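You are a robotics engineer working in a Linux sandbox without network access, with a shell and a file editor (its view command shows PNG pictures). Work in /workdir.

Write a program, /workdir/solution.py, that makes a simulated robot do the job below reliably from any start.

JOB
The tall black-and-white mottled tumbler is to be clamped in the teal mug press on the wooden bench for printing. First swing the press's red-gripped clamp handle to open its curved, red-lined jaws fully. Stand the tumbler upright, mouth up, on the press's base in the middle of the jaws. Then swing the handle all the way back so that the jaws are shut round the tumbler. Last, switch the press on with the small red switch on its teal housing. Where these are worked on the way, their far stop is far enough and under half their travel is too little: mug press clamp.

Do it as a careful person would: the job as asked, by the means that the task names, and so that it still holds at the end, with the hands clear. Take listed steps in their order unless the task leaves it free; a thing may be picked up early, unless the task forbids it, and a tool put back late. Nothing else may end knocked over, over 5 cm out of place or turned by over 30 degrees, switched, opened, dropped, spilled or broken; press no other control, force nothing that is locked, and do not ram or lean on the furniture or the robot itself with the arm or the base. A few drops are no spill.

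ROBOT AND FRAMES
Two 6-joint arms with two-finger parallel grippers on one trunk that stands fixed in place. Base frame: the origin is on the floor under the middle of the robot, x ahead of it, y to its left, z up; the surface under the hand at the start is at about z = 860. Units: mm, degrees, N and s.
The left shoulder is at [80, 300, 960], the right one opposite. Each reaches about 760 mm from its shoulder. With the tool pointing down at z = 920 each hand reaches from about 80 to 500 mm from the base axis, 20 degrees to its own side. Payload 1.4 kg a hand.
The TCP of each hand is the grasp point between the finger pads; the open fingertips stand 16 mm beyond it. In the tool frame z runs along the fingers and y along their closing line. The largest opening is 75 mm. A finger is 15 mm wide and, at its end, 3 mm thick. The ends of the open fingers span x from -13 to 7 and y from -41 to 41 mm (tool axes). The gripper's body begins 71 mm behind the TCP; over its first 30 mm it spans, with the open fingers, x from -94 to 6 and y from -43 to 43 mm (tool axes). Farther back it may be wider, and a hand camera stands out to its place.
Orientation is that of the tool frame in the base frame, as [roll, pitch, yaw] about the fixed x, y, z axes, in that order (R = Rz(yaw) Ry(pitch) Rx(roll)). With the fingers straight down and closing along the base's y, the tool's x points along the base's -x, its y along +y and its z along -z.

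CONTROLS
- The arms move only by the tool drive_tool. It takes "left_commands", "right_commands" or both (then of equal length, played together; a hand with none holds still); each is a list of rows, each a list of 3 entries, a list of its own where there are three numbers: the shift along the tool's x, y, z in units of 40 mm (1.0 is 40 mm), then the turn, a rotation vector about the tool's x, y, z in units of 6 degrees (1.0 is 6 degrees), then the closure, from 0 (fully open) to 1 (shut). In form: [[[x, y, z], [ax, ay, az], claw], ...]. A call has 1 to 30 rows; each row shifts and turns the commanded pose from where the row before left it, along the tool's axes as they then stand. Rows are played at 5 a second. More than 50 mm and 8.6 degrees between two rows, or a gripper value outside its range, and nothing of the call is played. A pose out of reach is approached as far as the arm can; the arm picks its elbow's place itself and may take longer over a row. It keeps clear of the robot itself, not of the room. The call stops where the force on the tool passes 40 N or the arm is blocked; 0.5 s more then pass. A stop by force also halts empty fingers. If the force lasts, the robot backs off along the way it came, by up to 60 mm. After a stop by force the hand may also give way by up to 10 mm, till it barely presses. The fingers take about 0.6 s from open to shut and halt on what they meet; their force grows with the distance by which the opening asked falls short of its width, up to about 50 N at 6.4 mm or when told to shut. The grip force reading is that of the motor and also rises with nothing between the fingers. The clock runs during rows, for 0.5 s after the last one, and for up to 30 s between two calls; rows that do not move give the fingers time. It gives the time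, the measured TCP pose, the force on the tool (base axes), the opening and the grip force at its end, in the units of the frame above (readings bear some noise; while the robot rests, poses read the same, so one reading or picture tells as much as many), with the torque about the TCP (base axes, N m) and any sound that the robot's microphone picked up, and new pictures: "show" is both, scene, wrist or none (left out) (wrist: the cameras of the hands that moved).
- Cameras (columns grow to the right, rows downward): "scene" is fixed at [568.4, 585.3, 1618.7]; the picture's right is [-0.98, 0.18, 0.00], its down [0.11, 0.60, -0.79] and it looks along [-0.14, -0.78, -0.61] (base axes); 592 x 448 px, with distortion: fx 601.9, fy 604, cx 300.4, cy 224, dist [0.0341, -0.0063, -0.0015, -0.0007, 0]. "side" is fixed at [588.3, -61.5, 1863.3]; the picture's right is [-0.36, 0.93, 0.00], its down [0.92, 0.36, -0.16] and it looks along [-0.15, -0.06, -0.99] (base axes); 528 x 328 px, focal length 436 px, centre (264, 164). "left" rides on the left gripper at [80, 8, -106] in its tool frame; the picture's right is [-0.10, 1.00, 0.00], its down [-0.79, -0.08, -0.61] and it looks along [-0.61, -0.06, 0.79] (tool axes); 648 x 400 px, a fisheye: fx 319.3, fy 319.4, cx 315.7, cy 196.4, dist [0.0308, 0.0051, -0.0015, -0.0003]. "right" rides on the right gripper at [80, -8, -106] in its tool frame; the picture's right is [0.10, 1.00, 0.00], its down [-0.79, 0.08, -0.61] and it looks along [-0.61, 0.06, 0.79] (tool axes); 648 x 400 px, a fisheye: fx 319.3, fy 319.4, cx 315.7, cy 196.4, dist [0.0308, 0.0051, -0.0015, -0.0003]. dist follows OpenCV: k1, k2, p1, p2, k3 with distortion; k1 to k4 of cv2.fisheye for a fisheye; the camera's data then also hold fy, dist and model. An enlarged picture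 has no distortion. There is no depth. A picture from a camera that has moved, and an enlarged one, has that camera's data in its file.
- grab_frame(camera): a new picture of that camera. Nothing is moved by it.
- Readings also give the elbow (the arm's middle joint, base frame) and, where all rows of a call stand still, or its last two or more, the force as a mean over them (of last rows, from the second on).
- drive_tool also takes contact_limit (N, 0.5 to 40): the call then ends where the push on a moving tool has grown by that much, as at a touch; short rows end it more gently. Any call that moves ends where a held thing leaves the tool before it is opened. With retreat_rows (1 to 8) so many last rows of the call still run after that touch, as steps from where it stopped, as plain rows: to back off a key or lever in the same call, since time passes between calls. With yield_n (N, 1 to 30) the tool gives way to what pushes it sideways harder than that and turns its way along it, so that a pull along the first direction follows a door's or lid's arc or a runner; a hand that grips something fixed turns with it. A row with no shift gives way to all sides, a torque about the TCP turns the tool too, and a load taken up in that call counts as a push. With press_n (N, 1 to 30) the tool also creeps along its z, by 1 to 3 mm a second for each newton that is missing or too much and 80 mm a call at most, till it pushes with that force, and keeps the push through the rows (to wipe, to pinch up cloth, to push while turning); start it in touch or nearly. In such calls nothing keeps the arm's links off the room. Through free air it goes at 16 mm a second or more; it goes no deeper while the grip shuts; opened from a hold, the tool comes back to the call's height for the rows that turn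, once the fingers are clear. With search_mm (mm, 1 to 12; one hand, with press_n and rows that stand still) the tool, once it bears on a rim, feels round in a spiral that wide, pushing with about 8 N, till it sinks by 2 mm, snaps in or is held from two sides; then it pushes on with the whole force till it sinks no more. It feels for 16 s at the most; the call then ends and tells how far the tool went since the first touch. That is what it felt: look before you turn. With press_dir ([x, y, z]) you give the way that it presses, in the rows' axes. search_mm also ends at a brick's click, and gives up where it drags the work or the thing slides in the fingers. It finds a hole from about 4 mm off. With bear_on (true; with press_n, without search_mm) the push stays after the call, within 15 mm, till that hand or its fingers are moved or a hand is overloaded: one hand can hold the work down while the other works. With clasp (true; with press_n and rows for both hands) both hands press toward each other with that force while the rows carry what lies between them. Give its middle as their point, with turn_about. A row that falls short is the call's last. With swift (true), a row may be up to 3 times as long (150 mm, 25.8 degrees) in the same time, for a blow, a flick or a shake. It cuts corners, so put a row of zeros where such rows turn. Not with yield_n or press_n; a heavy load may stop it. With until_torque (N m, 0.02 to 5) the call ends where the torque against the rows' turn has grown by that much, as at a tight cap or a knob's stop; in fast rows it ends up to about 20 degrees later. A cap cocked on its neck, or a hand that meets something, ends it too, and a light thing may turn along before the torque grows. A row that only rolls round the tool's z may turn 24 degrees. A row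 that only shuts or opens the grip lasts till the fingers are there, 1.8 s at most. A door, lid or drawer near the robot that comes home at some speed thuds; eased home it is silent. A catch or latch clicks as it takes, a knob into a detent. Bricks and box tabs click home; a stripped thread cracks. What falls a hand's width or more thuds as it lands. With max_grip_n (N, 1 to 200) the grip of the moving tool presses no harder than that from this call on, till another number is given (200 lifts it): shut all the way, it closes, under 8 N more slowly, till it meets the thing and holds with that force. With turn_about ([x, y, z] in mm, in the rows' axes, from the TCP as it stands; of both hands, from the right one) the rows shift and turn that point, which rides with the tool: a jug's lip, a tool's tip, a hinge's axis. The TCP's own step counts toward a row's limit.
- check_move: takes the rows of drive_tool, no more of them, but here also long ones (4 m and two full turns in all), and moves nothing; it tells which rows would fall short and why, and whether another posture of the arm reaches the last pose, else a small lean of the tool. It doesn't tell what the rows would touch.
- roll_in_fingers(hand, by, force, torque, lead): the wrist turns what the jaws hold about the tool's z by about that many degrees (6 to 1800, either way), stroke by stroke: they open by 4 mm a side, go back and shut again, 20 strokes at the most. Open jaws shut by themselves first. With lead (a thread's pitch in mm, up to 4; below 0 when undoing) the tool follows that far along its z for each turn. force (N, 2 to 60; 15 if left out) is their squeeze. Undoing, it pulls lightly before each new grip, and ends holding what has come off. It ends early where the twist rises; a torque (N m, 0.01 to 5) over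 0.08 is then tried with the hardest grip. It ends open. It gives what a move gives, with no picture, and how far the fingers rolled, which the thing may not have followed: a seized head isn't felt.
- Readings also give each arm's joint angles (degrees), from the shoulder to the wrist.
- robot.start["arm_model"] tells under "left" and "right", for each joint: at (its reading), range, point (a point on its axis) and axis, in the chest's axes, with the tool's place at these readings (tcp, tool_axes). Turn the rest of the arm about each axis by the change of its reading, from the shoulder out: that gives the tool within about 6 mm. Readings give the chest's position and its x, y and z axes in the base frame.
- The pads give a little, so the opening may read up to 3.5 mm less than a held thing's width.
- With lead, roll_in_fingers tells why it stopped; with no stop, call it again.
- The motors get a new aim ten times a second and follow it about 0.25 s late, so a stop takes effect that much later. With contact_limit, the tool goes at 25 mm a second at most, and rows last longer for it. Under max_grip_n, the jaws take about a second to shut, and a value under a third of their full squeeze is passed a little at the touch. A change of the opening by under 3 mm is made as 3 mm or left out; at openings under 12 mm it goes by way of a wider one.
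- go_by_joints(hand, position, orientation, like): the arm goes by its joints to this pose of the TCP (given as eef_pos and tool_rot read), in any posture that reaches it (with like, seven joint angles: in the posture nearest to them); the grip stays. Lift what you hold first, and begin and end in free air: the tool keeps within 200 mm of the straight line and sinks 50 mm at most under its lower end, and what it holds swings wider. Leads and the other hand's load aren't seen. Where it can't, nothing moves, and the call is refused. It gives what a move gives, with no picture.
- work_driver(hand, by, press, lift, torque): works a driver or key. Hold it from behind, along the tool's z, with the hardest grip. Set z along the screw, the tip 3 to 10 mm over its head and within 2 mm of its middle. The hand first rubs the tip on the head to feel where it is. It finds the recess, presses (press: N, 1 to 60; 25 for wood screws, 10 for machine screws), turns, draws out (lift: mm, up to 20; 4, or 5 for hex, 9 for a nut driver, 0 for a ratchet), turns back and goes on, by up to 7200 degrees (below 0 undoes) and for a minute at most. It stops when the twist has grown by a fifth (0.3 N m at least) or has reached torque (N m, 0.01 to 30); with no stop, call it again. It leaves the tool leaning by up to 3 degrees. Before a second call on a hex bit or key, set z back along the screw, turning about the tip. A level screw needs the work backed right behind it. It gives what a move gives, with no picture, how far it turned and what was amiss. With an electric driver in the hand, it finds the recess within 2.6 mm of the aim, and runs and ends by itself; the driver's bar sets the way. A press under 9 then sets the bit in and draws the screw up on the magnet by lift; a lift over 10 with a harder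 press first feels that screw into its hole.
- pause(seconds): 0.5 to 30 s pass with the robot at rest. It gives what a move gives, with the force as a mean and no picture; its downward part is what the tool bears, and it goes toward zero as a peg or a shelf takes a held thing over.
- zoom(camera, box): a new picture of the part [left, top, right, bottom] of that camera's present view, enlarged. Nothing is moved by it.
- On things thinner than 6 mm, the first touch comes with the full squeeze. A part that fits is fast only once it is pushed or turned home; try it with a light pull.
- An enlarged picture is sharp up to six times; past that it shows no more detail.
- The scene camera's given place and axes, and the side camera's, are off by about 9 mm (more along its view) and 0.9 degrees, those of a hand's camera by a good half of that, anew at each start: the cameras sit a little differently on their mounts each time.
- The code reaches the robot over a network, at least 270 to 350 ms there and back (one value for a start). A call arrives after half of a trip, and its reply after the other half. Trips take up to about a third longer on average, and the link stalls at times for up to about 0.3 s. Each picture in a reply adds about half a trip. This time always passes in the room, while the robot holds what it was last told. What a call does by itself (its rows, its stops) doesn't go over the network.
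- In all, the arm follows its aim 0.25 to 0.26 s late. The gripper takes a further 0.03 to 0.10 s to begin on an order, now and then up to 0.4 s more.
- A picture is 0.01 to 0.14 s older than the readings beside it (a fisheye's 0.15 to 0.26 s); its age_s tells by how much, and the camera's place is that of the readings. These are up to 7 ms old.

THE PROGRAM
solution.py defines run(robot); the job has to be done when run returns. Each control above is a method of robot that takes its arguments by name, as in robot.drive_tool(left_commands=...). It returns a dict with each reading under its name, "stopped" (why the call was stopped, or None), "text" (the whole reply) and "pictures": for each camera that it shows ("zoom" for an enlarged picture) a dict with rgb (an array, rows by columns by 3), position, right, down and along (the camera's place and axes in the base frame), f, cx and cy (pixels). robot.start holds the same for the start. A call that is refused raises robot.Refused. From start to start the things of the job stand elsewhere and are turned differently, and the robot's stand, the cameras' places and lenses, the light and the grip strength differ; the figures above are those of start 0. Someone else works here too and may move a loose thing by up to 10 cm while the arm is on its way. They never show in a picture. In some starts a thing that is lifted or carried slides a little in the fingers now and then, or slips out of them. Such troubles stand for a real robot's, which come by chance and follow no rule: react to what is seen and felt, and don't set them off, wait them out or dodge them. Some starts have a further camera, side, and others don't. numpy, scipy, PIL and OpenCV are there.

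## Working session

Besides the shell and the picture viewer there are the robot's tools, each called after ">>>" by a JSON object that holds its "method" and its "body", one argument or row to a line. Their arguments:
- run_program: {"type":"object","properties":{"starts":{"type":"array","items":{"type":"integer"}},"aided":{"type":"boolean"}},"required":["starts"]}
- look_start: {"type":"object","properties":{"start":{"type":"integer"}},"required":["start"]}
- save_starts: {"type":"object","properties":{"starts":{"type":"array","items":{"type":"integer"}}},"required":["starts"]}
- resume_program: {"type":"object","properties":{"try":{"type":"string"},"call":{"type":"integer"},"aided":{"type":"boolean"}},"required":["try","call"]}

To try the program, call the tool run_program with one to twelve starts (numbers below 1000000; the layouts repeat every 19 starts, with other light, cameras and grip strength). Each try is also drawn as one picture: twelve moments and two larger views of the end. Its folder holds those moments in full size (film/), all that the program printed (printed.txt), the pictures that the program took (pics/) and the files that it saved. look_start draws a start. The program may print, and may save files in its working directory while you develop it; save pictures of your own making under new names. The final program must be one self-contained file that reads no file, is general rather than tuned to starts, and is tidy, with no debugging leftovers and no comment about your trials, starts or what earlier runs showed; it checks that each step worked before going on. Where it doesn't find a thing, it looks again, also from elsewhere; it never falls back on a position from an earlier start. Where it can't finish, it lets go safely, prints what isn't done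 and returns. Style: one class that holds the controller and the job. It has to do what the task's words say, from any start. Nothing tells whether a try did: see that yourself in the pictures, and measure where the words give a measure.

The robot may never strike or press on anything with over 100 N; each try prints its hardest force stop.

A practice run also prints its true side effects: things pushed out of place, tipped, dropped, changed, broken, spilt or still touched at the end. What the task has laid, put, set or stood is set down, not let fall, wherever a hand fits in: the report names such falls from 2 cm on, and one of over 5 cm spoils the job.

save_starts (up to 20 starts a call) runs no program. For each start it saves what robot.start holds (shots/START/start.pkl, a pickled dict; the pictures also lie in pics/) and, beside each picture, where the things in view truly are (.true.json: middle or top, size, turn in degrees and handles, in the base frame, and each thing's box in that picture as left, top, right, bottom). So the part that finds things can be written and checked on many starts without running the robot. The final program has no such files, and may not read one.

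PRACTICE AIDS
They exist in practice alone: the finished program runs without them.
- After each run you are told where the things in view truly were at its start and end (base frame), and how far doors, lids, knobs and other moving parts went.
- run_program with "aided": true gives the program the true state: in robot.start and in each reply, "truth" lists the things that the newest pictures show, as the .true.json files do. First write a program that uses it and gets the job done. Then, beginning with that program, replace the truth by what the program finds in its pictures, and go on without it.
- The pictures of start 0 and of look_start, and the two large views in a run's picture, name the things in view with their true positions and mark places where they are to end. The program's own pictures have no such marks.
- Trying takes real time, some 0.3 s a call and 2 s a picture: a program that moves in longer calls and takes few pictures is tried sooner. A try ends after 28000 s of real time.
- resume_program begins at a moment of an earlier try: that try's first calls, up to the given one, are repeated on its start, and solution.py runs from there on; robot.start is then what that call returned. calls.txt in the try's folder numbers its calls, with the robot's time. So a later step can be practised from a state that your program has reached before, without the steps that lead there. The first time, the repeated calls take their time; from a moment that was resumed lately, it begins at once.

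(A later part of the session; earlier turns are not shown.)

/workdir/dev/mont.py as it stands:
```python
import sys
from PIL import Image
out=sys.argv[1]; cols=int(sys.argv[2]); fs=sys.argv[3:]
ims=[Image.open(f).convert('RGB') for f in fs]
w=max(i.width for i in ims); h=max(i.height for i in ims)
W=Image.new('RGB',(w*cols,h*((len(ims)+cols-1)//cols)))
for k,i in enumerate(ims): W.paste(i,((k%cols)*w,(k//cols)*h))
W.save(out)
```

```bash
cd /workdir && cat src/c_act.py; cat dev/debug.py; cat dev/build.py
```

```text
    # ------------------------------------------------------------ moving the arm

    def tool(self):
        return self.frames()[TOOL]

    def joints(self):
        return joints_for(self.read_pose()[None])[0][0]

    def drive(self, commands, still=2, show=None, **options):
        """Play commanded poses, one or more rows each, and take in the readings of the reply."""
        rows = []
        for target in commands:
            for frame in self.line(self.command, target, 42):
                step = np.linalg.inv(self.command) @ frame
                rows.append([(step[:3, 3] / 40).tolist(), (turn_of(step[:3, :3]) / 6).tolist(), self.claw])
                self.command = frame
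        rows += [[[0, 0, 0], [0, 0, 0], self.claw]] * still
        before = self.joints()
        for first in range(0, len(rows), 30):
            if show and first + 30 >= len(rows):
                options["show"] = show
            reply = self.robot.drive_tool(right_commands=rows[first:first + 30], **options)
            self.readings.update(reply)
            if reply["stopped"]:
                self.command = self.read_pose()
                break
        self.forget_hand_error(0.3 + np.abs(self.joints() - before).sum() / 6)
        return reply

    def forget_hand_error(self, amount):
        """The error of the hand's readings drifts as the posture and the load change."""
        keep = np.exp(-amount / 100)
        self.state[HAND] *= keep
        self.covariance[HAND, :] *= keep
        self.covariance[:, HAND] *= keep
        self.loosen(HAND, HAND_SPREAD * np.sqrt(1 - keep**2))

    @staticmethod
    def line(start, goal, step):
        shift, rotation = goal[:3, 3] - start[:3, 3], turn_of(goal[:3, :3] @ start[:3, :3].T)
        count = int(max(np.linalg.norm(shift), 5 * np.linalg.norm(rotation)) / step) + 1
        share = np.arange(1, count + 1)[:, None] / count
        return pose(start[:3, 3] + share * shift, turn(share * rotation) @ start[:3, :3])

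    def loaded(self, joints, force):
        """The soft joints' aims at which the hand, at these angles, gives a force and bears its load."""
        frames, points, axes = arm_chain(joints)
        torque = np.cross(axes, frames[:, None, :3, 3] - points) @ (force + np.array([0, 0, self.load])) / 1000
        return joints + np.degrees(torque / JOINT_STIFFNESS)

    def follow(self, goals, force=0.0, learn=False, **options):
        """Move through true poses, with each joint's aim led by its friction and its load."""
        error = self.state[HAND]
        joints, _ = joints_for(pose(goals[:, :3, 3] - error[:3], turn(-error[3:]) @ goals[:, :3, :3]))
        aims = self.loaded(joints, force)
        for aim, change in zip(aims, np.diff(np.vstack([self.joints(), joints]), axis=0)):
            self.drag = np.clip(self.drag + change / 0.05, -1, 1)
            aim += self.drag * np.where(self.drag > 0, *self.dead_band)
        reply = self.drive(arm_chain(aims)[0], **options)
        if learn and not reply["stopped"]:
            short = np.clip(joints[-1] - self.joints(), -1, 1)
            self.dead_band += 0.6 * np.array([short * (self.drag > 0.9), -short * (self.drag < -0.9)])
            self.dead_band = np.clip(self.dead_band, -1, 2)
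        if self.held is not None and self.readings["right_opening"] < 60:
            raise self.Dropped("the tumbler slipped out of the fingers")
        return reply

    def go(self, goal, step=20, **options):
        return self.follow(self.line(self.tool(), goal, step), **options)

    def relax(self, **options):
        """Aim at where the hand is, so that it neither pushes nor springs away."""
        self.drag[:] = 0
        return self.drive(arm_chain(self.loaded(self.joints()[None], 0.0))[0], **options)

    def grip(self, opening, **options):
        self.claw = float(1 - opening / FULL_OPENING)
        return self.drive([], still=7, **options)

    def servo(self, goal, tolerance, tries=4, show="wrist"):
        """Go to goal(), look, and correct until the error along the tool's axes is within tolerance."""
        for _ in range(tries):
            self.look(self.go(goal(), 10, learn=True, show=show))
            miss = np.linalg.inv(self.tool()) @ goal()
            if (np.abs(miss[:3, 3]) < tolerance).all() and np.linalg.norm(turn_of(miss[:3, :3])) < 2.5:
                return True
        return False

    def strain(self, direction, forces, travel):
        """Push harder step by step until what the fingers hold has given way by travel."""
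        start, extra = self.read_pose(), np.zeros(3)
        for force in forces:
            here, _ = joints_for(pose(self.read_pose()[None, :3, 3], start[:3, :3]))
            aim = arm_chain(self.loaded(here, force * direction + extra))[0][0]
            reply = self.drive(self.line(self.command, aim, 8), still=3)
            if (self.read_pose() - start)[:3, 3] @ direction > travel:
                return True
            if reply["stopped"]:
                return False
            extra += 0.6 * (force * direction + reply["right_mean force"])
        return False

    # ------------------------------------------------------------ finding free ways

    def obstacles(self, with_cup):
        """Upright prisms: frame of the middle of the foot, half sizes, rounding and height."""
        frames = self.frames()
        body, jaw = frames[BODY], frames[MOVING_JAW]
        prisms = [(body @ pose((20, -40, 0)), (100, 135), 0, BASE_TOP),
                  (body @ pose((55, -128, 0)), (55, 42), 0, 150),
                  (body @ pose((-18, -128, 0)), (18, 42), 0, 135),
                  (body @ pose((-53, -128, 0)), (17, 42), 0, 110),
                  (body @ pose((-80, -128, 0)), (10, 7), 0, 68),
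                  (body @ pose((0, -10, 0)), (0, 0), 49, 100),
                  (jaw @ pose((0, -10, 0)), (0, 0), 49, 100),
                  (jaw @ pose((-60, 44, 0)), (30, 10), 4, 82),
                  (jaw @ pose(HANDLE * [1, 1, 0]), (0, 0), 10, 125),
                  (pose((600, 400, BENCH_Z)), (500, 240), 0, 280),
                  (pose((600, -800, BENCH_Z)), (500, 240), 0, 280)]
        if with_cup and "cup" in self.known and self.held is None:
            prisms.append((frames[TUMBLER], (0, 0), CUP_MOUTH + 8, CUP_HEIGHT + 5))
        return prisms

    def clearance(self, stances, with_cup=True, prisms=None):
        """How far the arm, and the tumbler if it is held, keep from things and from the joints' limits."""
        frames = tool_pose(stances)
        centres, radii = arm_balls(frames)
        hand = len(HAND_BALLS)
        gaps = [(centres[:, :hand, 2] - radii[:hand] - BENCH_Z).min(1) + 10]
        own_base = pose(ARM_AXIS["right"] - [0, 0, 100]), (0, 0), 45, 130
        for prism in prisms or self.obstacles(with_cup) + [own_base]:
            frame, half, rounding, height = prism
            local = placed(np.linalg.inv(frame), centres)
            count = hand if prism is own_base else len(radii)
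            side = self.plan_distance(local, half) - rounding
            above = local[..., 2] - height
            distance = np.hypot(np.maximum(side, 0), np.maximum(above, 0)) + np.minimum(np.maximum(side, above), 0)
            gaps.append((distance - radii)[:, :count].min(1))
            if self.held is not None:
                gaps.append(self.plan_distance(placed(np.linalg.inv(frame), stances[:, :3]), half) - rounding - CUP_MOUTH + 10)
        joints, beyond = joints_for(frames)
        room = np.minimum(joints - JOINT_RANGE[:, 0], JOINT_RANGE[:, 1] - joints).min(1)
        return np.minimum(np.min(gaps, axis=0), np.where(beyond > 0, -beyond, 10 * room))

    @staticmethod
    def plan_distance(points, half):
        outside = np.abs(points[..., :2]) - half
        return np.linalg.norm(np.maximum(outside, 0), axis=-1) + np.minimum(outside.max(-1), 0)

    def route(self, goal, step):
        """Stances from here to the goal, by two waypoints that are tuned to keep clear of things."""
        start = stance_of(self.tool())
        scale = np.array([1, 1, 1, 4, 4])
        freedom = np.array([1, 1, 1, 0.2, 0.2])
        if self.held is not None:
            start[[2, 4]], freedom[[2, 4]] = goal[[2, 4]], 0
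        share = np.linspace(0, 3, 37)
        blend = np.maximum(1 - np.abs(share[:, None] - np.arange(4)), 0)
        best = np.linspace(start, goal, 4)
        for spread in (130, 110, 80, 60, 40, 25, 15, 8):
            knots = np.tile(best, (90, 1, 1))
            knots[1:, 1:3] += spread * freedom * self.random.normal(size=(89, 2, 5)) * self.random.random((89, 2, 1))
            paths = blend @ knots
            gaps = self.clearance(paths.reshape(-1, 5)).reshape(len(paths), -1)
            lengths = np.linalg.norm(np.diff(paths, axis=1) * scale, axis=2)
            want = np.maximum(45 - np.minimum(gaps[:, 1:], gaps[:, :-1]), 0)
            index = np.argmin((lengths * (1 + (want / 12)**3)).sum(1))
            best, gap = knots[index], gaps[index]
        if gap.min() < min(gap[0] - 4, gap[-1] - 4, 8):
            raise self.Failed("there is no free way for the arm")
        legs = [np.linspace(a, b, int(np.linalg.norm((b - a) * scale) / step) + 2)[1:] for a, b in zip(best, best[1:])]
        return np.vstack(legs)

    def travel(self, goal):
        """Take the empty hand to goal(). Near the tumbler it looks on the way whether that has moved."""
        for _ in range(10):
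            path = self.route(goal(), 30)
            count = len(path)
            if "cup" in self.known and not self.cup_on_press():
                near = self.clearance(path, prisms=self.obstacles(True)[-1:]) < 110
                if near[:-8].any():
                    count = max(near.argmax(), 1) + 5
            reply = self.follow(tool_pose(path[:count]), show="both")
            if reply["stopped"]:
                raise self.Failed("the arm met something on its way")
            self.look(reply)
            if count == len(path) and np.linalg.norm((goal() - path[-1])[:3]) < 25:
                return
        raise self.Failed("the hand did not get where it should")

    # ------------------------------------------------------------ the tumbler

    def survey(self):
        """Lift the hand clear of the bench, and look round until press and tumbler are found."""
        *fixed, own = self.unpack(self.robot.start)
        self.match(own, "fingers")
        if not (self.search_press(fixed) and self.search_cup(fixed)):
            self.grip(10)
            self.go(tool_pose(stance_of(self.tool()) + [42, 0, 280, 0, -44]))
            self.grip(FULL_OPENING)
            self.look_round()

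    def look_round(self):
        for y, yaw, pitch in ((-320, 20, 52), (-150, 10, 52), (-420, 20, 50), (-280, 20, 35)):
            stance = np.array([320, y, BENCH_Z + 290, yaw, pitch], float)
            if "press" in self.known:
                self.follow(tool_pose(self.route(stance, 30)))
            else:
                self.go(tool_pose(stance))
            self.look()
            if self.known >= {"press", "cup"}:
                return
        raise self.Failed("the %s was not found" % ("standing tumbler" if "press" in self.known else "press"))

    def cup_stance(self, yaw, back=0.0):
        if "cup" not in self.known:
            raise self.Failed("the tumbler is out of sight")
        return np.r_[self.state[CUP][:3] + [0, 0, HOLD_HEIGHT] - back * heading(yaw), yaw, HOLD_PITCH]

    def approach_yaw(self):
        """The way from which the hand has most room at the tumbler, straight from the arm if it can."""
        radial = bearing(self.cup_stance(0)[:3] - ARM_AXIS["right"])
        def merit(offset):
            stances = np.array([self.cup_stance(radial + offset, back) for back in (0, 50, 100)])
            return min(self.clearance(stances, with_cup=False).min(), 35) - abs(offset) / 4
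        return radial + max(range(-60, 61, 10), key=merit)

    def pick_cup(self):
        self.grip(FULL_OPENING)
        for _ in range(4):
            if "cup" not in self.known:
                self.look_round()
            if not self.cup_on_press():
                self.travel(lambda: self.cup_stance(self.approach_yaw(), 100))
            if self.close_in_on_cup(self.approach_yaw()):
                return
        raise self.Failed("the tumbler could not be gripped")

    def close_in_on_cup(self, yaw):
        """Slide the fingers round the tumbler, which is only just narrower than they open, and grip."""
        for back, tolerance in ((90, (8, 5, 10)), (40, (4, 1.5, 8)), (0, (5, 2.5, 4))):
            place = self.state[CUP][:3].copy()
            self.servo(lambda: tool_pose(self.cup_stance(yaw, back)), tolerance, 4 if back else 2)
            if "cup" not in self.known or np.linalg.norm(self.state[CUP][:3] - place) > 30:
                break
        else:
            self.drag[:] = 0
            self.relax(still=0)
            self.grip(0, max_grip_n=CUP_GRIP)
            if self.readings["right_opening"] > 60:
                self.held = np.linalg.inv(self.tool())
                self.restart(CUP, self.state[CUP].copy(), [2, 2, 2, 1.5, 1.5])
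                self.load = CUP_WEIGHT
                return True
            self.grip(FULL_OPENING)
        self.back_off(40)
        return False

    def back_off(self, distance, step=12):
        tool = self.tool()
        self.look(self.go(pose(-distance * heading(stance_of(tool)[3])) @ tool, step, show="both"))

    def hold_pose(self, foot, yaw):
        """The tool's pose at which the held tumbler is upright with its foot at this place."""
        frames = self.frames()
        cup = np.linalg.inv(frames[TOOL]) @ frames[TUMBLER]
        rotation = tool_pose([0, 0, 0, yaw, HOLD_PITCH])[:3, :3]
        rotation = turn(np.degrees(np.cross(rotation @ cup[:3, 2], [0, 0, 1]))) @ rotation
        return pose(foot - rotation @ cup[:3, 3], rotation)

    def carry(self, target):
        """Carry the tumbler low over the bench to above target(), so that it cannot fall far."""
        height = BENCH_Z + CARRY_LIFT
        here = np.r_[self.frames()[TUMBLER][:2, 3], height]
        yaw = stance_of(self.tool())[3]
        self.servo(lambda: self.hold_pose(here, yaw), (5, 15, 15), 2, "both")
        for _ in range(6):
            place = np.r_[target()[:2], height]
            path = self.route(np.r_[place + [0, 0, HOLD_HEIGHT], bearing(place - ARM_AXIS["right"]), HOLD_PITCH], 14)
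            leg = path if len(path) < 18 else path[:12]
            self.look(self.follow(np.array([self.hold_pose(np.r_[s[:2], height], s[3]) for s in leg]),
                                  learn=True, show="both"))
            if leg is path:
                return

    def set_down(self, foot):
        """Lower the tumbler until it stands, let go and draw the fingers straight back."""
        yaw = stance_of(self.tool())[3]
        self.go(self.hold_pose(foot - [0, 0, 6], yaw), 4)
        cup, self.load = self.frames()[TUMBLER], 0.0
        self.relax()
        cup, self.held = self.frames()[TUMBLER], None
        self.restart(CUP, [*cup[:2, 3], foot[2], 0, 0], [5, 5, 0.3, 0.3, 0.3])
        self.look(self.grip(FULL_OPENING, show="wrist"))
        tool = self.tool()
        aside = (self.state[CUP][:3] - tool[:3, 3]) @ tool[:3, 1] * tool[:3, 1]
        self.go(pose(aside - 35 * heading(yaw)) @ tool, 6, still=0)
        self.back_off(65, 20)

    def handle_sweep(self):
        return np.array([self.handle_stance(angle, 55 - angle / 2, back)
                         for angle in range(0, 51, 10) for back in (0, 70)])

    def cup_in_the_way(self):
        return self.clearance(self.handle_sweep(), prisms=self.obstacles(True)[-1:]).min() < 20

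    def free_spot(self):
        """A bare place on the bench, left of the arm's way to the handle."""
        pictures, frames, sweep = self.all_pictures(), self.frames(), self.handle_sweep()
        disc = np.array(arc((0, 0), 55, [0], range(0, 360, 20)) + arc((0, 0), 30, [0], range(0, 360, 40)))
        def merit(place):
            wood = []
            for picture in pictures:
                eye = self.camera(picture)[:3, 3]
                pixels, seen = self.pixels(picture, place + disc)
                seen &= self.cast(frames, eye, unit(place + disc - eye))[1] == NOTHING
                wood += list(warmth(colours_at(picture, pixels))[seen] > 0.4)
            gap = self.clearance(sweep, prisms=[(pose(place), (0, 0), CUP_MOUTH, CUP_HEIGHT)]).min()
            return 300 * np.mean(wood + [0.5]) + min(gap, 55) - 0.05 * np.linalg.norm(place - self.state[CUP][:3])
        return max(placed(frames[BODY], box(range(-250, -179, 23), range(110, 171, 20), [0])), key=merit)

    def with_cup(self, errand):
        """Pick the tumbler up and do the errand; if it slips out, find it and begin again."""
        for _ in range(4):
            self.pick_cup()
            try:
                return errand()
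            except self.Dropped:
                self.recover_cup()
        raise self.Failed("the tumbler kept slipping out of the fingers")

    def recover_cup(self):
        foot = self.frames()[TUMBLER][:3, 3]
        on_press = self.plan_distance(spot(np.linalg.inv(self.frames()[BODY]), foot) - [20, -40, 0], (100, 135)) < 0
        self.held, self.load = None, 0.0
        self.restart(CUP, [*foot[:2], BENCH_Z + BASE_TOP * on_press, 0, 0], [20, 20, 0.3, 0.3, 0.3])
        self.relax(still=0)
        self.grip(FULL_OPENING)
        self.back_off(80)

    def park_cup(self):
        place = self.free_spot()
        def errand():
            self.carry(lambda: place)
            self.set_down(place)
        self.with_cup(errand)

    def on_press(self, point):
        return spot(self.frames()[BODY], np.asarray(point, float))

    def seat_miss(self):
        return np.linalg.norm((self.frames()[TUMBLER][:3, 3] - self.on_press(SEAT))[:2])

    def seat_cup(self):
        """Slide the held tumbler in through the open jaws' gap and stand it in their middle."""
        def above(x, y):
            foot = self.on_press([x, y, BASE_TOP + SEAT_LIFT])
            return self.hold_pose(foot, bearing(foot - ARM_AXIS["right"]))
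        if self.frames()[TUMBLER][2, 3] < BENCH_Z + BASE_TOP / 2:
            self.carry(lambda: self.on_press([-145, 5, 0]))
            self.servo(lambda: above(-135, 8), (3, 8, 10), 3, "both")
        self.servo(lambda: above(-15, 8), (4, 4, 8), 2, "both")
        self.servo(lambda: above(*SEAT[:2]), (4, 1.5, 2), 4, "both")
        self.set_down(self.on_press(SEAT))

    def stand_cup(self):
        for _ in range(3):
            self.with_cup(self.seat_cup)
            self.look()
            if "cup" in self.known and self.seat_miss() < 5:
                return
        raise self.Failed("the tumbler does not stand in the middle of the jaws")

    # ------------------------------------------------------------ the clamp

    def handle_stance(self, angle, yaw, back=0.0):
        yaw = yaw + self.state[PRESS][2]
        grip = self.on_press(HINGE + turn([0, 0, -angle]) @ (HANDLE - HINGE))
        return np.r_[grip - back * heading(yaw, 30), yaw, 30]

    def jaw(self):
        return self.state[JAW][0]

    def take_handle(self, yaw):
        self.grip(50)
        self.travel(lambda: self.handle_stance(self.jaw(), yaw, 70))
        for back in (35, 0):
            self.servo(lambda: tool_pose(self.handle_stance(self.jaw(), yaw, back)), (4, 3, 3), 3)
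        self.relax(still=0)
        self.grip(0, max_grip_n=200)
        return 14 < self.readings["right_opening"] < 24

    def leave_handle(self):
        self.relax()
        self.grip(50)
        tool = self.tool()
        self.go(pose(-70 * tool[:3, 2]) @ tool, 15)
        return self.see_jaw()

    def see_jaw(self, reply=None):
        """Find the press and the angle of its jaw anew after the hand has worked the handle."""
        pictures = self.unpack(reply) if reply else self.all_pictures()
        self.loosen(PRESS, [6, 6, 2])
        self.forget_hand_error(10)
        self.scan(pictures, JAW, MOVING_JAW, np.arange(0, JAW_TRAVEL + 1, 2))
        if not any([self.match(picture, "press") for picture in pictures]):
            self.search_press(self.all_pictures())
        return self.jaw()

    def swing(self, angles, yaws):
        """Lead the held handle along its arc."""
        stances = np.array([self.handle_stance(angle, yaw) for angle, yaw in zip(angles, yaws)])
        return self.follow(tool_pose(stances), show="both")

    def open_clamp(self):
        for _ in range(4):
            while self.cup_in_the_way():
                self.park_cup()
            if self.take_handle(55 - self.jaw() / 2):
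                if self.jaw() < 8:
                    # Pushing partly downward keeps the loose press from sliding.
                    self.strain(heading(62 + self.state[PRESS][2], 22), [12, 18, 22, *range(25, 40, 2)], 15)
                    self.see_jaw(self.drive([], show="both"))
                if self.jaw() > 5:
                    angles = np.linspace(self.jaw(), JAW_TRAVEL + 8, 14)
                    self.swing(angles, 55 - angles / 2)
            if self.leave_handle() > JAW_TRAVEL - 1.5:
                return
        raise self.Failed("the jaws did not open fully")

    def shut_clamp(self):
        for _ in range(3):
            if self.take_handle(30):
                self.swing(np.linspace(self.jaw(), -4, 20), np.full(20, 30))
            if self.leave_handle() < 1.2:
                return
        raise self.Failed("the jaws did not shut")

    # ------------------------------------------------------------ the switch

    def switch_stance(self, back=0.0):
        yaw = self.state[PRESS][2]
        return np.r_[self.on_press(SWITCH_PIVOT + [-18, 0, -1]) - back * heading(yaw, 25), yaw, 42]

    def switch_on(self):
        for _ in range(3):
            self.grip(36)
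            self.travel(lambda: self.switch_stance(70))
            for back in (25, 0):
                self.servo(lambda: tool_pose(self.switch_stance(back)), (2.5, 3, 2.5))
            self.relax(still=0)
            self.grip(0, max_grip_n=30)
            if self.readings["right_opening"] > 9:
                self.strain(np.array([0, 0, 1.0]), [2, 4, 6, 8, 10, 13, 16], 9)
            self.relax()
            self.grip(36)
            pictures = self.unpack(self.go(tool_pose(self.switch_stance(60)), 10, show="wrist"))
            self.match(pictures[0], "press")
            self.scan(pictures, SWITCH, LEVER, np.arange(0, SWITCH_TRAVEL + 1, 4))
            if self.state[SWITCH][0] > SWITCH_TRAVEL - 10:
                return
        raise self.Failed("the switch did not go on")

    # ------------------------------------------------------------ the job

    def withdraw(self):
        self.travel(lambda: np.array([330, -300, BENCH_Z + 200, 0, 45.0]))

    def run(self):
        steps = [("find the press and the tumbler", self.survey), ("open the jaws", self.open_clamp),
                 ("stand the tumbler in the jaws", self.stand_cup), ("shut the jaws", self.shut_clamp),
                 ("switch the press on", self.switch_on), ("take the hand clear", self.withdraw)]
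        for number, (_, step) in enumerate(steps):
            try:
                step()
            except (self.Failed, self.robot.Refused) as trouble:
                print("Stopped: %s. Not done: %s." % (trouble, "; ".join(name for name, _ in steps[number:])))
                return
        print("The tumbler is clamped in the press, and the press is on.")


def run(robot):
    MugPressJob(robot).run()

# ======================= debug wrapper (dev only) =======================
import inspect, pickle, traceback, time
np.set_printoptions(precision=1, suppress=True, linewidth=220)
class Debug(MugPressJob):
    n = 0; calls = 0
    def __init__(s, robot):
        s.f = open('trace.txt', 'w'); s.T = {}; s.last = {}; s.marks=[]
        super().__init__(robot); s.take(robot.start)
    def p(s, *a): print(*a, file=s.f, flush=True)
    def take(s, reply):
        s.T = {t['name']: t for t in reply.get('truth', []) or []}
    def where(s):
        return '/'.join(f.function[:9] for f in inspect.stack(0)[::-1] if f.function not in ('run', 'where', 'drive', 'follow', 'go', 'look', '<lambda>', '<module>', 'with_cup', 'errand','match','<listcomp>') and f.filename == __file__)[-38:]
    def drive(s, commands, **k):
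        r = super().drive(commands, **k); s.take(r); s.calls += 1
        heard = [l for l in r['text'].split('\n') if l.startswith('heard')]
        lead = joints_for(s.command[None])[0][0] - s.joints()
        s.p('%5.1f' % r['clock'], s.where(), len(commands), stance_of(s.tool()), 'lead', lead, 'F', np.array(r.get('right_mean force', r['right_contact_force'])), 'o', r['right_opening'], r['stopped'] or '', *heard)
        return r
    def match(s, pic, thing):
        t0=time.time(); r = super().match(pic, thing); q = pic.get(thing, (0, 0)); pic.setdefault('log', []).append('%s:%s%.2f/%d' % (thing[0], {True: '+', False: '-', None: '?'}[r], *q))
        return r
    def report(s, pics):
        F = s.frames(); txt = ''
        for p in pics:
            if p.get('done'): continue
            p['done'] = 1; s.n += 1; txt += ' %d%s[%s]' % (s.n, p['name'][:2], ' '.join(p.get('log', [])))
            Image.fromarray(overlay(s, p)).save('v%03d_%s.png' % (s.n, p['name']))
        if not txt: return
        T = s.T; e = ''
        if 'tall tumbler' in T: t = T['tall tumbler']; e += ' TRUE cup %s tilt %s foot %s' % (t['centre'][:2], t['tilt'], t['foot_top_z'][0])
        if 'mug press cuff' in T: e += ' press %s %s' % (T['mug press cuff']['top'][:2], T['mug press cuff']['yaw'] + 90)
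        if 'mug press clamp' in T: e += ' jaw %s' % T['mug press clamp']['now']
        if 'mug press power switch' in T: e += ' sw %s' % T['mug press power switch']['now']
        s.p('     ', txt, 'P', s.state[:5], 'cup', spot(F[TUMBLER], np.array([0, 0, 105.]))-[0,0,105], np.degrees(F[TUMBLER][:2, 2]), 'inhand', spot(np.linalg.inv(F[TOOL]) @ F[TUMBLER], np.array([0, 0, HOLD_HEIGHT])), 'H', s.state[HAND], e)
    def unpack(s, reply):
        P = super().unpack(reply); s.pending = getattr(s, 'pending', []) + P
        if reply.get('truth'): s.T.update({t['name']: t for t in reply['truth']})
        return P
    def flush(s):
        P, s.pending = getattr(s, 'pending', []), []; s.report(P)
    def route(s, goal, step):
        s.flush(); t0 = time.time(); r = super().route(goal, step); g = s.clearance(r); s.p('      route', len(r), 'gap %.0f %.0f %.0f' % (g[0], g.min(), g[-1]), 'top %.0f' % r[:, 2].max(), goal); return r
_drive = Debug.drive
def _d(s, commands, **k): s.flush(); return _drive(s, commands, **k)
Debug.drive = _d
def run(robot):
    j = Debug(robot)
    try: j.run()
    except Exception: j.p(traceback.format_exc()); print(traceback.format_exc()[-600:])
    j.flush(); j.p('mount', j.state[MOUNT], 'dead', j.dead_band.ravel()); print('t', j.readings['clock'], 'pics', j.n)
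import sys
s=''.join(open('src/'+f).read() for f in('a_head.py','b_see.py','c_act.py'))
if 'debug' in sys.argv: s+=open('dev/draw.py').read()+open('dev/debug.py').read()
for a in sys.argv[1:]:
    if a.endswith('.py'): s+=open(a).read()
compile(s,'solution.py','exec'); open('solution.py','w').write(s); print(len(s.split('\n')),'lines')
```

```bash
cd /workdir && ls runs/008_start12 | head -20; ls runs/008_start12 | wc -l; ls runs/008_start12/pics | tail -30; head -60 runs/008_start12/trace.txt | cut -c1-330
```

```text
calls.txt
film
film.png
pics
printed.txt
solution.py
trace.txt
v001_side.png
v002_scene.png
v003_right.png
v004_side.png
v005_scene.png
v006_right.png
v007_scene.png
v008_right.png
v009_scene.png
v010_right.png
v011_scene.png
v012_right.png
v013_right.png
118
146_right.json
146_right.png
148_right.json
148_right.png
148_scene.json
148_scene.png
149_right.json
149_right.png
150_right.json
150_right.png
163_right.json
163_right.png
166_right.json
166_right.png
166_scene.json
166_scene.png
167_right.json
167_right.png
168_right.json
168_right.png
169_right.json
169_right.png
170_right.json
170_right.png
171_right.json
171_right.png
172_right.json
172_right.png
185_right.json
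185_right.png
       1si[p:+0.79/378 c:+0.83/116] 2sc[p:+0.81/243 c:+0.76/116] 3ri[f:+0.97/90] 4si[] 5sc[] 6ri[] P [ 635.6 -151.1    0.6    0.     0. ] cup [387.3 -58.1 860. ] [-0. -0.] inhand [ 10.3 242.3 -88. ] H [-0. -0.  0.  0. -0. -0.]  TRUE cup [393.0, -64.0] tilt 0 foot 860.0 press [640.0, -160.0] 0.0 jaw 0.0 sw -0.0
  5.4 open_clam/park_cup/pick_cup/grip/_d 0 [ 398.  -300.   885.3    0.    89.7] lead [ 0. -0.  0. -0.  0.  0.] F [ 0.1 -0.1 -0. ] o 75.0 
      route 16 gap 40 39 39 top 985 [ 306.9 -117.5  975.    36.5   15. ]
  9.1 open_clam/park_cup/pick_cup/travel/_d 6 [ 377.3 -248.9  964.7   14.    64.5] lead [ 0.2 -0.3  0.3 -0.4 -0.5 -0.3] F [ 3.6 -0.2  1.8] o 75.0 
       7sc[p:+0.83/243 c:+0.76/112] 8ri[f:+0.79/90 p:+0.74/112 c:+0.78/79] P [ 637.  -151.     0.6    0.     0. ] cup [388.6 -58.  860. ] [-0. -0.] inhand [-53.2 183.5  15. ] H [-1.8 -0.1  1.4  0.1  0.5 -1.4]  TRUE cup [393.0, -64.0] tilt 0 foot 860.0 press [640.0, -160.0] 0.0 jaw 0.0 sw -0.0
      route 10 gap 67 39 39 top 975 [ 308.1 -117.3  975.    36.4   15. ]
 13.8 open_clam/park_cup/pick_cup/travel/_d 6 [ 335.6 -178.1  971.4   25.9   36.3] lead [ 0.5 -0.1  0.3 -0.5  0.1  0.3] F [2.5 0.4 2.1] o 75.0 
       9sc[p:+0.84/243 c:+0.82/116] 10ri[f:+0.84/90 p:+0.82/340 c:+0.81/75] P [ 637.9 -151.5    0.6    0.     0. ] cup [389.6 -58.1 859.9] [-0. -0.] inhand [-63.6  84.   80.1] H [-3.6  0.1 -0.1  0.7  1.  -1.6]  TRUE cup [393.0, -64.0] tilt 0 foot 860.0 press [640.0, -160.0] 0.0 jaw 0.0 sw -0.0
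      route 6 gap 49 39 39 top 975 [ 309.  -117.2  974.9   36.3   15. ]
 18.4 open_clam/park_cup/pick_cup/travel/_d 6 [ 309.  -117.9  973.6   36.1   15.2] lead [ 0.1  0.2  0.6 -0.9 -0.1  0.1] F [ 0.2 -1.4  2.7] o 75.0 
       11sc[p:+0.85/241 c:+0.86/116] 12ri[f:+0.94/88 p:+0.71/270 c:+0.82/76] P [ 638.2 -151.8    0.6    0.     0. ] cup [389.8 -58.3 859.9] [-0. -0.] inhand [-29.2  -1.3  96.2] H [-3.9  0.9 -1.2  1.1  1.7 -1. ]  TRUE cup [393.0, -64.0] tilt 0 foot 860.0 press [640.0, -160.0] 0.0 jaw 0.0 sw -0.0
 21.1 m/park_cup/pick_cup/close_in_/servo/_d 2 [ 318.2 -110.5  974.    36.4   14.9] lead [ 0.2  0.  -0.8 -0.   0.4 -0.2] F [-1.5 -2.  -1.7] o 75.0 
       13ri[p:+0.71/245 c:+0.85/72] P [ 638.2 -152.     0.6    0.     0. ] cup [389.9 -58.2 859.9] [-0. -0.] inhand [-24.1  -0.8  85.3] H [-4.   1.2 -1.6  1.1  1.7 -1. ]  TRUE cup [393.0, -64.0] tilt 0 foot 860.0 press [640.0, -160.0] 0.0 jaw 0.0 sw -0.0
 23.7 m/park_cup/pick_cup/close_in_/servo/_d 5 [357.4 -82.4 976.9  36.3  15.1] lead [ 0.3  0.8 -0.5 -1.4  0.5  0.2] F [-3.2 -1.6 -0.7] o 75.0 
       14ri[p:+0.77/193 c:+0.91/55] P [ 638.7 -152.8    0.5    0.     0. ] cup [390.9 -58.4 859.9] [-0. -0.] inhand [-9.3 -2.2 40. ] H [-4.7  2.7 -2.   1.1  1.7 -1. ]  TRUE cup [393.0, -64.0] tilt 0 foot 860.0 press [640.0, -160.0] 0.0 jaw 0.0 sw -0.0
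 25.5 m/park_cup/pick_cup/close_in_/servo/_d 1 [357.6 -82.8 971.1  36.5  15. ] lead [-0.1  0.3 -0.1  0.1 -0.1  0. ] F [-1.4  0.6  2.4] o 75.0 
       15ri[p:+0.74/200 c:+0.91/55] P [ 638.7 -152.9    0.5    0.     0. ] cup [390.9 -58.2 859.9] [-0. -0.] inhand [-14.3  -0.3  39. ] H [-4.7  2.9 -1.9  1.2  1.5 -1. ]  TRUE cup [393.0, -64.0] tilt 0 foot 860.0 press [640.0, -160.0] 0.0 jaw 0.0 sw -0.0
 27.4 m/park_cup/pick_cup/close_in_/servo/_d 1 [358.2 -83.3 973.2  36.1  15.2] lead [ 0.2 -0.6 -0.9  0.8  0.5  0.3] F [ 0.3  1.  -2.8] o 75.0 
       16ri[p:+0.76/197 c:+0.89/55] P [ 638.8 -152.9    0.5    0.     0. ] cup [391.2 -58.1 859.9] [-0. -0.] inhand [-12.9   0.6  39.5] H [-4.8  3.2 -2.1  1.2  1.6 -1. ]  TRUE cup [393.0, -64.0] tilt 0 foot 860.0 press [640.0, -160.0] 0.0 jaw 0.0 sw -0.0
 30.0 m/park_cup/pick_cup/close_in_/servo/_d 5 [392.6 -57.8 975.3  36.2  15.1] lead [ 0.3  0.2 -0.4 -0.6  0.5  0.2] F [-2.7 -3.6  0. ] o 75.0 
       17ri[p:+0.73/176 c:+0.96/24] P [ 638.7 -152.8    0.5    0.     0. ] cup [390.8 -57.9 859.9] [-0. -0.] inhand [ 0.2  1.2 -1.4] H [-4.5  2.7 -2.6  1.1  1.6 -1.2]  TRUE cup [393.0, -64.0] tilt 0 foot 860.0 press [640.0, -160.0] 0.0 jaw 0.0 sw -0.0
 31.5 m/park_cup/pick_cup/close_in_/relax/_d 1 [393.  -58.6 974.6  36.   15.2] lead [ 0.1  0.   0.1 -0.2  0.1  0. ] F [-0.7 -0.3  0.2] o 75.0 
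 33.9 am/park_cup/pick_cup/close_in_/grip/_d 0 [392.7 -58.1 974.6  36.1  15.2] lead [ 0.1  0.   0.1 -0.2  0.1  0.1] F [ 0.  -0.2  0.1] o 64.9 
 35.5 open_clam/park_cup/carry/servo/_d 2 [394.1 -59.  995.2  35.9  14.6] lead [ 0.2 -0.9 -1.2 -2.6 -0.   0. ] F [ 0.2  0.4 -5.1] o 64.9 
       18sc[p:+0.85/241 c:+0.93/76] 19ri[p:+0.87/151 c:+0.96/25] P [ 639.1 -153.1    0.5    0.     0. ] cup [391.4 -59.3 879.7] [-0.2 -0.9] inhand [ 0.3  0.  -2.1] H [-5.4  3.4 -3.3  1.2  1.8 -0.9]  TRUE cup [394.0, -64.0] tilt 0 foot 879.0 press [640.0, -160.0] 0.0 jaw 0.0 sw -0.0
      route 6 gap 70 70 70 top 990 [383.9  16.4 990.   44.3  15. ]
 40.0 open_clam/park_cup/carry/_d 6 [383.6  18.9 994.6  44.6  14.4] lead [ 0.   0.  -1.8 -2.3 -0.1 -0.2] F [-3.3 -3.8 -2.8] o 64.9 
       20sc[p:+0.85/241 c:+0.89/54] 21ri[p:+0.74/39 c:+1.00/25] P [ 639.4 -153.1    0.4    0.     0. ] cup [381.5  16.8 878.9] [-0.8 -0.5] inhand [ 0.9  0.1 -2.1] H [-5.6  2.5 -3.6  0.9  1.9 -1.3]  TRUE cup [385.0, 11.0] tilt 1 foot 878.0 press [640.0, -160.0] 0.0 jaw 0.0 sw -0.0
 43.5 open_clam/park_cup/set_down/_d 7 [386.9  19.6 975.4  44.1  14.5] lead [-0.3  0.  -0.4 -3.2 -0.5 -0.1] F [-0.6  0.3  1.6] o 64.9 
 44.9 open_clam/park_cup/set_down/relax/_d 1 [386.4  19.9 975.3  44.2  14.6] lead [-0.1  0.   0.  -0.2  0.   0. ] F [1.3 1.5 0.1] o 64.9 
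 47.1 open_clam/park_cup/set_down/grip/_d 0 [386.2  20.  975.3  44.2  14.6] lead [-0.1  0.1  0.  -0.2  0.  -0. ] F [ 0.8  1.2 -0.4] o 75.0 
       22ri[p:-0.47/55] 23si[p:+0.78/380 c:?0.00/0] 24sc[p:+0.85/241 c:+0.67/75] 25ri[p:-0.49/55 c:?0.00/0] P [ 639.6 -152.8    0.4    0.     0. ] cup [386.1  18.5 860. ] [-0. -0.] inhand [ 0.7 -1.  -1.4] H [-5.2  2.8 -3.5  0.9  1.8 -1.3]  TRUE cup [389.0, 14.0] tilt 0 foot 860.0 press [640.0, -160.0] 0.0 jaw 0.0 sw -0.0
 51.6 open_clam/park_cup/set_down/_d 6 [361.3  -4.5 973.7  44.3  14.7] lead [ 0.  -0.4  0.1  0.9  0.1 -0. ] F [ 2.5  3.3 -0.1] o 75.0 
 53.6 pen_clam/park_cup/set_down/back_off/_d 4 [314.6 -48.9 973.8  44.4  14.6] lead [-0.4 -0.4  0.2  1.  -0.4 -0.2] F [ 1.9  3.5 -0.1] o 75.0 
       26sc[p:+0.83/241 c:+0.66/116] 27ri[p:+0.72/153 c:+0.89/75] P [ 639.5 -153.1    0.4    0.     0. ] cup [386.   19.2 860. ] [-0.1 -0. ] inhand [-25.6  -1.1  94.8] H [-4.4  2.8 -3.   0.8  1.6 -1.1]  TRUE cup [389.0, 14.0] tilt 0 foot 860.0 press [640.0, -160.0] 0.0 jaw 0.0 sw -0.0
 56.9 open_clam/take_hand/grip/_d 0 [314.6 -49.1 974.4  44.3  14.6] lead [-0.6 -0.2  0.2  0.6 -0.7 -0.1] F [ 2.2  1.9 -0.5] o 50.0 
      route 9 gap 41 36 36 top 999 [ 507.5 -148.8  999.    55.4   30. ]
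 60.5 open_clam/take_hand/travel/_d 6 [ 443.9 -132.6  993.1   52.8   26.4] lead [ 0.1  0.4 -0.9  0.7 -0.2 -0.3] F [-4.   0.3 -1.9] o 50.0 
       28sc[p:+0.80/241 c:+0.71/87] 29ri[p:+0.88/173 c:+0.74/82] P [ 639.7 -153.5    0.4    0.     0. ] cup [386.1  18.9 860. ] [-0.1 -0.1] inhand [-19.2 137.1  83. ] H [-3.9  3.7 -2.1  0.9  2.2 -1.7]  TRUE cup [389.0, 14.0] tilt 0 foot 860.0 press [640.0, -160.0] 0.0 jaw 0.0 sw -0.0
      route 3 gap 51 36 36 top 999 [ 507.7 -149.1  999.    55.4   30. ]
 64.6 open_clam/take_hand/travel/_d 3 [ 507.8 -148.8  998.    55.6   30.3] lead [-0.3  0.5 -0.4  0.2 -0.3 -0.1] F [-5.2  0.5 -2.1] o 50.0 
       30sc[p:+0.80/231 c:+0.77/64] 31ri[p:+0.76/185 c:+0.80/97] P [ 639.6 -154.     0.3    0.     0. ] cup [386.   18.4 859.9] [-0.1 -0.1] inhand [-14.9 194.6  69. ] H [-2.9  5.1 -1.6  0.2  2.1 -1.6]  TRUE cup [389.0, 14.0] tilt 0 foot 860.0 press [640.0, -160.0] 0.0 jaw 0.0 sw -0.0
 67.5 open_clam/take_hand/servo/_d 4 [ 526.3 -125.1  981.5   55.    30. ] lead [ 0.   0.7 -0.7 -0.1  0.   0.2] F [-4.8 -1.  -0.6] o 50.0 
       32ri[p:+0.71/167 c:+0.79/94] P [ 639.5 -153.7    0.3    0.     0. ] cup [386.1  18.4 859.9] [-0.1 -0.1] inhand [-14.5 198.4  34.2] H [-2.2  4.  -2.   0.   2.2 -1.8]  TRUE cup [389.0, 14.0] tilt 0 foot 860.0 press [640.0, -160.0] 0.0 jaw 0.0 sw -0.0
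 70.0 open_clam/take_hand/servo/_d 4 [541.4 -99.3 962.8  55.4  30.1] lead [-0.   0.7 -0.9 -0.1  0.   0.2] F [-5.9 -1.6 -0.1] o 50.0 
       33ri[p:+0.86/161 c:+0.86/49] P [ 639.5 -153.7    0.3    0.     0. ] cup [386.   18.4 859.9] [-0.1 -0.1] inhand [-14.4 194.6   0.1] H [-2.1  4.1 -2.7  0.3  2.2 -2.1]  TRUE cup [389.0, 14.0] tilt 0 foot 860.0 press [640.0, -160.0] 0.0 jaw 0.0 sw -0.0
 71.4 open_clam/take_hand/relax/_d 1 [541.9 -98.9 963.3  55.   29.8] lead [-0.   0.1  0.1  0.  -0.1 -0. ] F [ 3.1 -0.4  1.1] o 50.0 
 74.0 open_clam/take_hand/grip/_d 0 [542.8 -99.4 963.   54.9  29.8] lead [-0.   0.   0.   0.3 -0.3  0.1] F [1.8 0.1 1.1] o 19.6 
 76.2 open_clam/strain/_d 4 [542.6 -95.8 962.9  55.1  29.5] lead [ 2.3  1.5 -0.  -1.8 -2.8 -0.1] F [-4.4 -8.4  1.9] o 19.6 
 78.4 open_clam/strain/_d 4 [542.5 -92.8 962.2  55.   29.5] lead [ 4.   2.9  0.1 -2.1 -4.2  0.1] F [ -6.4 -14.1   7. ] o 19.6 
 80.3 open_clam/strain/_d 2 [542.5 -91.2 962.4  55.   29.5] lead [ 5.   3.5  0.  -4.  -4.9  0.3] F [ -8.7 -17.7   8.3] o 19.6 
 82.1 open_clam/strain/_d 2 [543.2 -89.5 962.3  54.9  29.7] lead [ 5.6  3.8  0.2 -5.4 -5.9  0.4] F [-11.4 -20.3  10.2] o 19.6 
 83.9 open_clam/strain/_d 2 [542.9 -88.6 962.2  54.8  29.7] lead [ 6.2  4.2 -0.3 -5.7 -6.9  0.6] F [-12.6 -22.8   9.7] o 19.6 
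 85.7 open_clam/strain/_d 2 [546.2 -84.2 960.7  54.5  29.4] lead [ 6.1  3.9  0.1 -4.2 -8.   0.4] F [ -6.5 -20.9  10.4] o 18.5 
 87.7 open_clam/strain/_d 3 [551.2 -77.  959.6  54.8  28.5] lead [ 6.5  4.  -0.6 -6.2 -7.2 -0.4] F [-12.8 -23.3   8.2] o 17.7 
 88.9 open_clam/_d 0 [551.3 -77.1 959.6  54.8  28.5] lead [ 6.5  4.  -0.6 -6.2 -7.2 -0.4] F [-12.1 -22.9   8.3] o 17.7 
       34sc[p:+0.81/181] 35ri[p:+0.84/121] P [ 639.2 -152.7    0.4    2.9    0. ] cup [385.5  19.  859.9] [-0.1 -0.1] inhand [ -7.2 193.6 -27.8] H [-0.   0.1 -1.9 -0.2  2.3 -3.6]  TRUE cup [389.0, 14.0] tilt 0 foot 860.0 press [640.0, -160.0] 0.0 jaw 1.8 sw -0.0
 91.6 open_clam/leave_han/relax/_d 1 [553.8 -90.3 960.4  51.7  30.1] lead [ 0.8  0.5 -0.  -1.4 -0.8 -0.1] F [ 0.3 -3.2  3.4] o 17.3 
 94.2 open_clam/leave_han/grip/_d 0 [552.9 -83.1 962.8  52.5  29.4] lead [ 0.   0.6 -0.1 -0.5 -0.8 -0.2] F [-0.3 -0.9  2. ] o 50.3 
 96.4 open_clam/leave_han/_d 5 [ 513.8 -130.9  992.5   52.4   29.9] lead [-0.3 -0.4 -0.1  0.7 -0.7 -0.2] F [5.  1.5 0.8] o 50.3 
```

```bash
cd /workdir && python dev/mont.py /tmp/m.png 2 runs/008_start12/v091_right.png runs/008_start12/v094_right.png runs/008_start12/v096_right.png runs/008_start12/v097_right.png; sed -n 60,75p runs/008_start12/trace.txt | cut -c1-330; grep -n "" runs/008_start12/calls.txt | sed -n 115,135p | cut -c1-160
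```

```text
 96.4 open_clam/leave_han/_d 5 [ 513.8 -130.9  992.5   52.4   29.9] lead [-0.3 -0.4 -0.1  0.7 -0.7 -0.2] F [5.  1.5 0.8] o 50.3 
       36si[p:+0.82/302] 37sc[p:+0.84/213] 38ri[p:+0.72/174] P [ 639.9 -153.7    0.4    0.2    0. ] cup [386.1  18.2 859.9] [-0.1 -0.1] inhand [-10.6 185.8  45.9] H [-3.3  4.4 -2.2  0.3  2.2 -1.4]  TRUE cup [389.0, 14.0] tilt 0 foot 860.0 press [640.0, -160.0] 0.0 jaw 0.0 sw -0.0
101.2 open_clam/take_hand/grip/_d 0 [ 510.3 -126.7  992.    54.4   29.6] lead [-0.3 -0.4 -0.2  0.7 -0.7 -0.2] F [3.2 1.1 0.1] o 50.3 
      route 3 gap 23 23 36 top 999 [ 508.  -149.   999.    55.3   30. ]
104.2 open_clam/take_hand/travel/_d 3 [ 506.3 -149.9  993.5   55.    30.6] lead [-0.2  0.7 -1.6  0.9 -0.6 -0.3] F [-3.6  0.5 -1.6] o 50.3 
       39sc[p:+0.85/237 c:+0.75/69] 40ri[p:+0.75/189 c:+0.84/97] P [ 639.9 -153.8    0.4    0.2    0. ] cup [385.9  17.8 859.9] [-0.1 -0.1] inhand [-17.  194.6  68. ] H [-2.8  4.9 -1.8  0.2  2.2 -1.5]  TRUE cup [389.0, 14.0] tilt 0 foot 860.0 press [640.0, -160.0] 0.0 jaw 0.0 sw -0.0
107.1 open_clam/take_hand/servo/_d 4 [ 525.  -124.8  981.2   55.4   30.2] lead [ 0.1  0.5 -0.4 -0.9  0.3  0.2] F [-6.4 -1.2 -0.8] o 50.3 
       41ri[p:+0.73/167 c:+0.80/94] P [ 639.8 -153.4    0.5    0.2    0. ] cup [385.9  17.9 859.9] [-0.1 -0.1] inhand [-12.8 196.8  36.3] H [-2.1  3.7 -2.1  0.   2.2 -1.7]  TRUE cup [389.0, 14.0] tilt 0 foot 860.0 press [640.0, -160.0] 0.0 jaw 0.0 sw -0.0
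109.6 open_clam/take_hand/servo/_d 4 [542.4 -99.9 965.6  55.5  29.9] lead [ 0.2  0.8 -0.5 -0.9  0.3  0.4] F [-5.5 -0.8 -0. ] o 50.3 
       42ri[p:+0.86/161 c:+0.88/51] P [ 639.8 -153.5    0.5    0.2    0. ] cup [385.9  17.8 859.9] [-0.1 -0.1] inhand [-11.9 195.4   1.1] H [-2.   4.1 -2.6  0.3  2.2 -2. ]  TRUE cup [389.0, 14.0] tilt 0 foot 860.0 press [640.0, -160.0] 0.0 jaw 0.0 sw -0.0
111.0 open_clam/take_hand/relax/_d 1 [ 542.7 -100.3  965.2   55.2   29.7] lead [ 0.1 -0.   0.1 -0.1  0.1  0.1] F [ 1.9 -0.3  1.7] o 50.3 
113.6 open_clam/take_hand/grip/_d 0 [ 542.8 -100.   965.3   55.1   29.7] lead [ 0.   0.   0.   0.  -0.1  0.1] F [2.8 0.3 0.8] o 19.6 
115.8 open_clam/strain/_d 4 [542.1 -96.3 964.7  55.4  29.4] lead [ 2.3  1.6 -0.2 -1.6 -2.8  0. ] F [-2.4 -7.4  3.8] o 19.6 
117.8 open_clam/strain/_d 3 [542.7 -93.2 964.7  55.5  29.1] lead [ 4.1  2.4 -0.4 -3.7 -3.9  0.1] F [ -9.9 -14.5   5.2] o 19.6 
119.8 open_clam/strain/_d 3 [542.2 -91.2 964.2  55.5  29.2] lead [ 5.3  3.5 -0.2 -2.9 -5.4  0.6] F [ -9.9 -18.3   7.4] o 19.6 
121.6 open_clam/strain/_d 2 [542.4 -90.1 963.7  55.3  29.4] lead [ 6.   4.   0.2 -3.3 -6.2  0.7] F [-10.8 -20.9   9. ] o 19.6 
115:115 253.8 s drive_tool
116:116 255.7 s drive_tool
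117:117 258.0 s drive_tool
118:118 259.9 s drive_tool
119:119 261.4 s drive_tool
120:120 264.6 s drive_tool
121:121 266.4 s drive_tool
122:122 268.6 s drive_tool
123:123 270.7 s drive_tool
124:124 272.3 s drive_tool
125:125 274.3 s drive_tool
126:126 275.9 s drive_tool
127:127 278.1 s drive_tool
128:128 279.9 s drive_tool
129:129 282.3 s drive_tool
130:130 284.7 s drive_tool
131:131 287.4 s drive_tool
132:132 290.3 s drive_tool
133:133 293.4 s drive_tool
134:134 295.7 s drive_tool
135:135 297.2 s drive_tool
```

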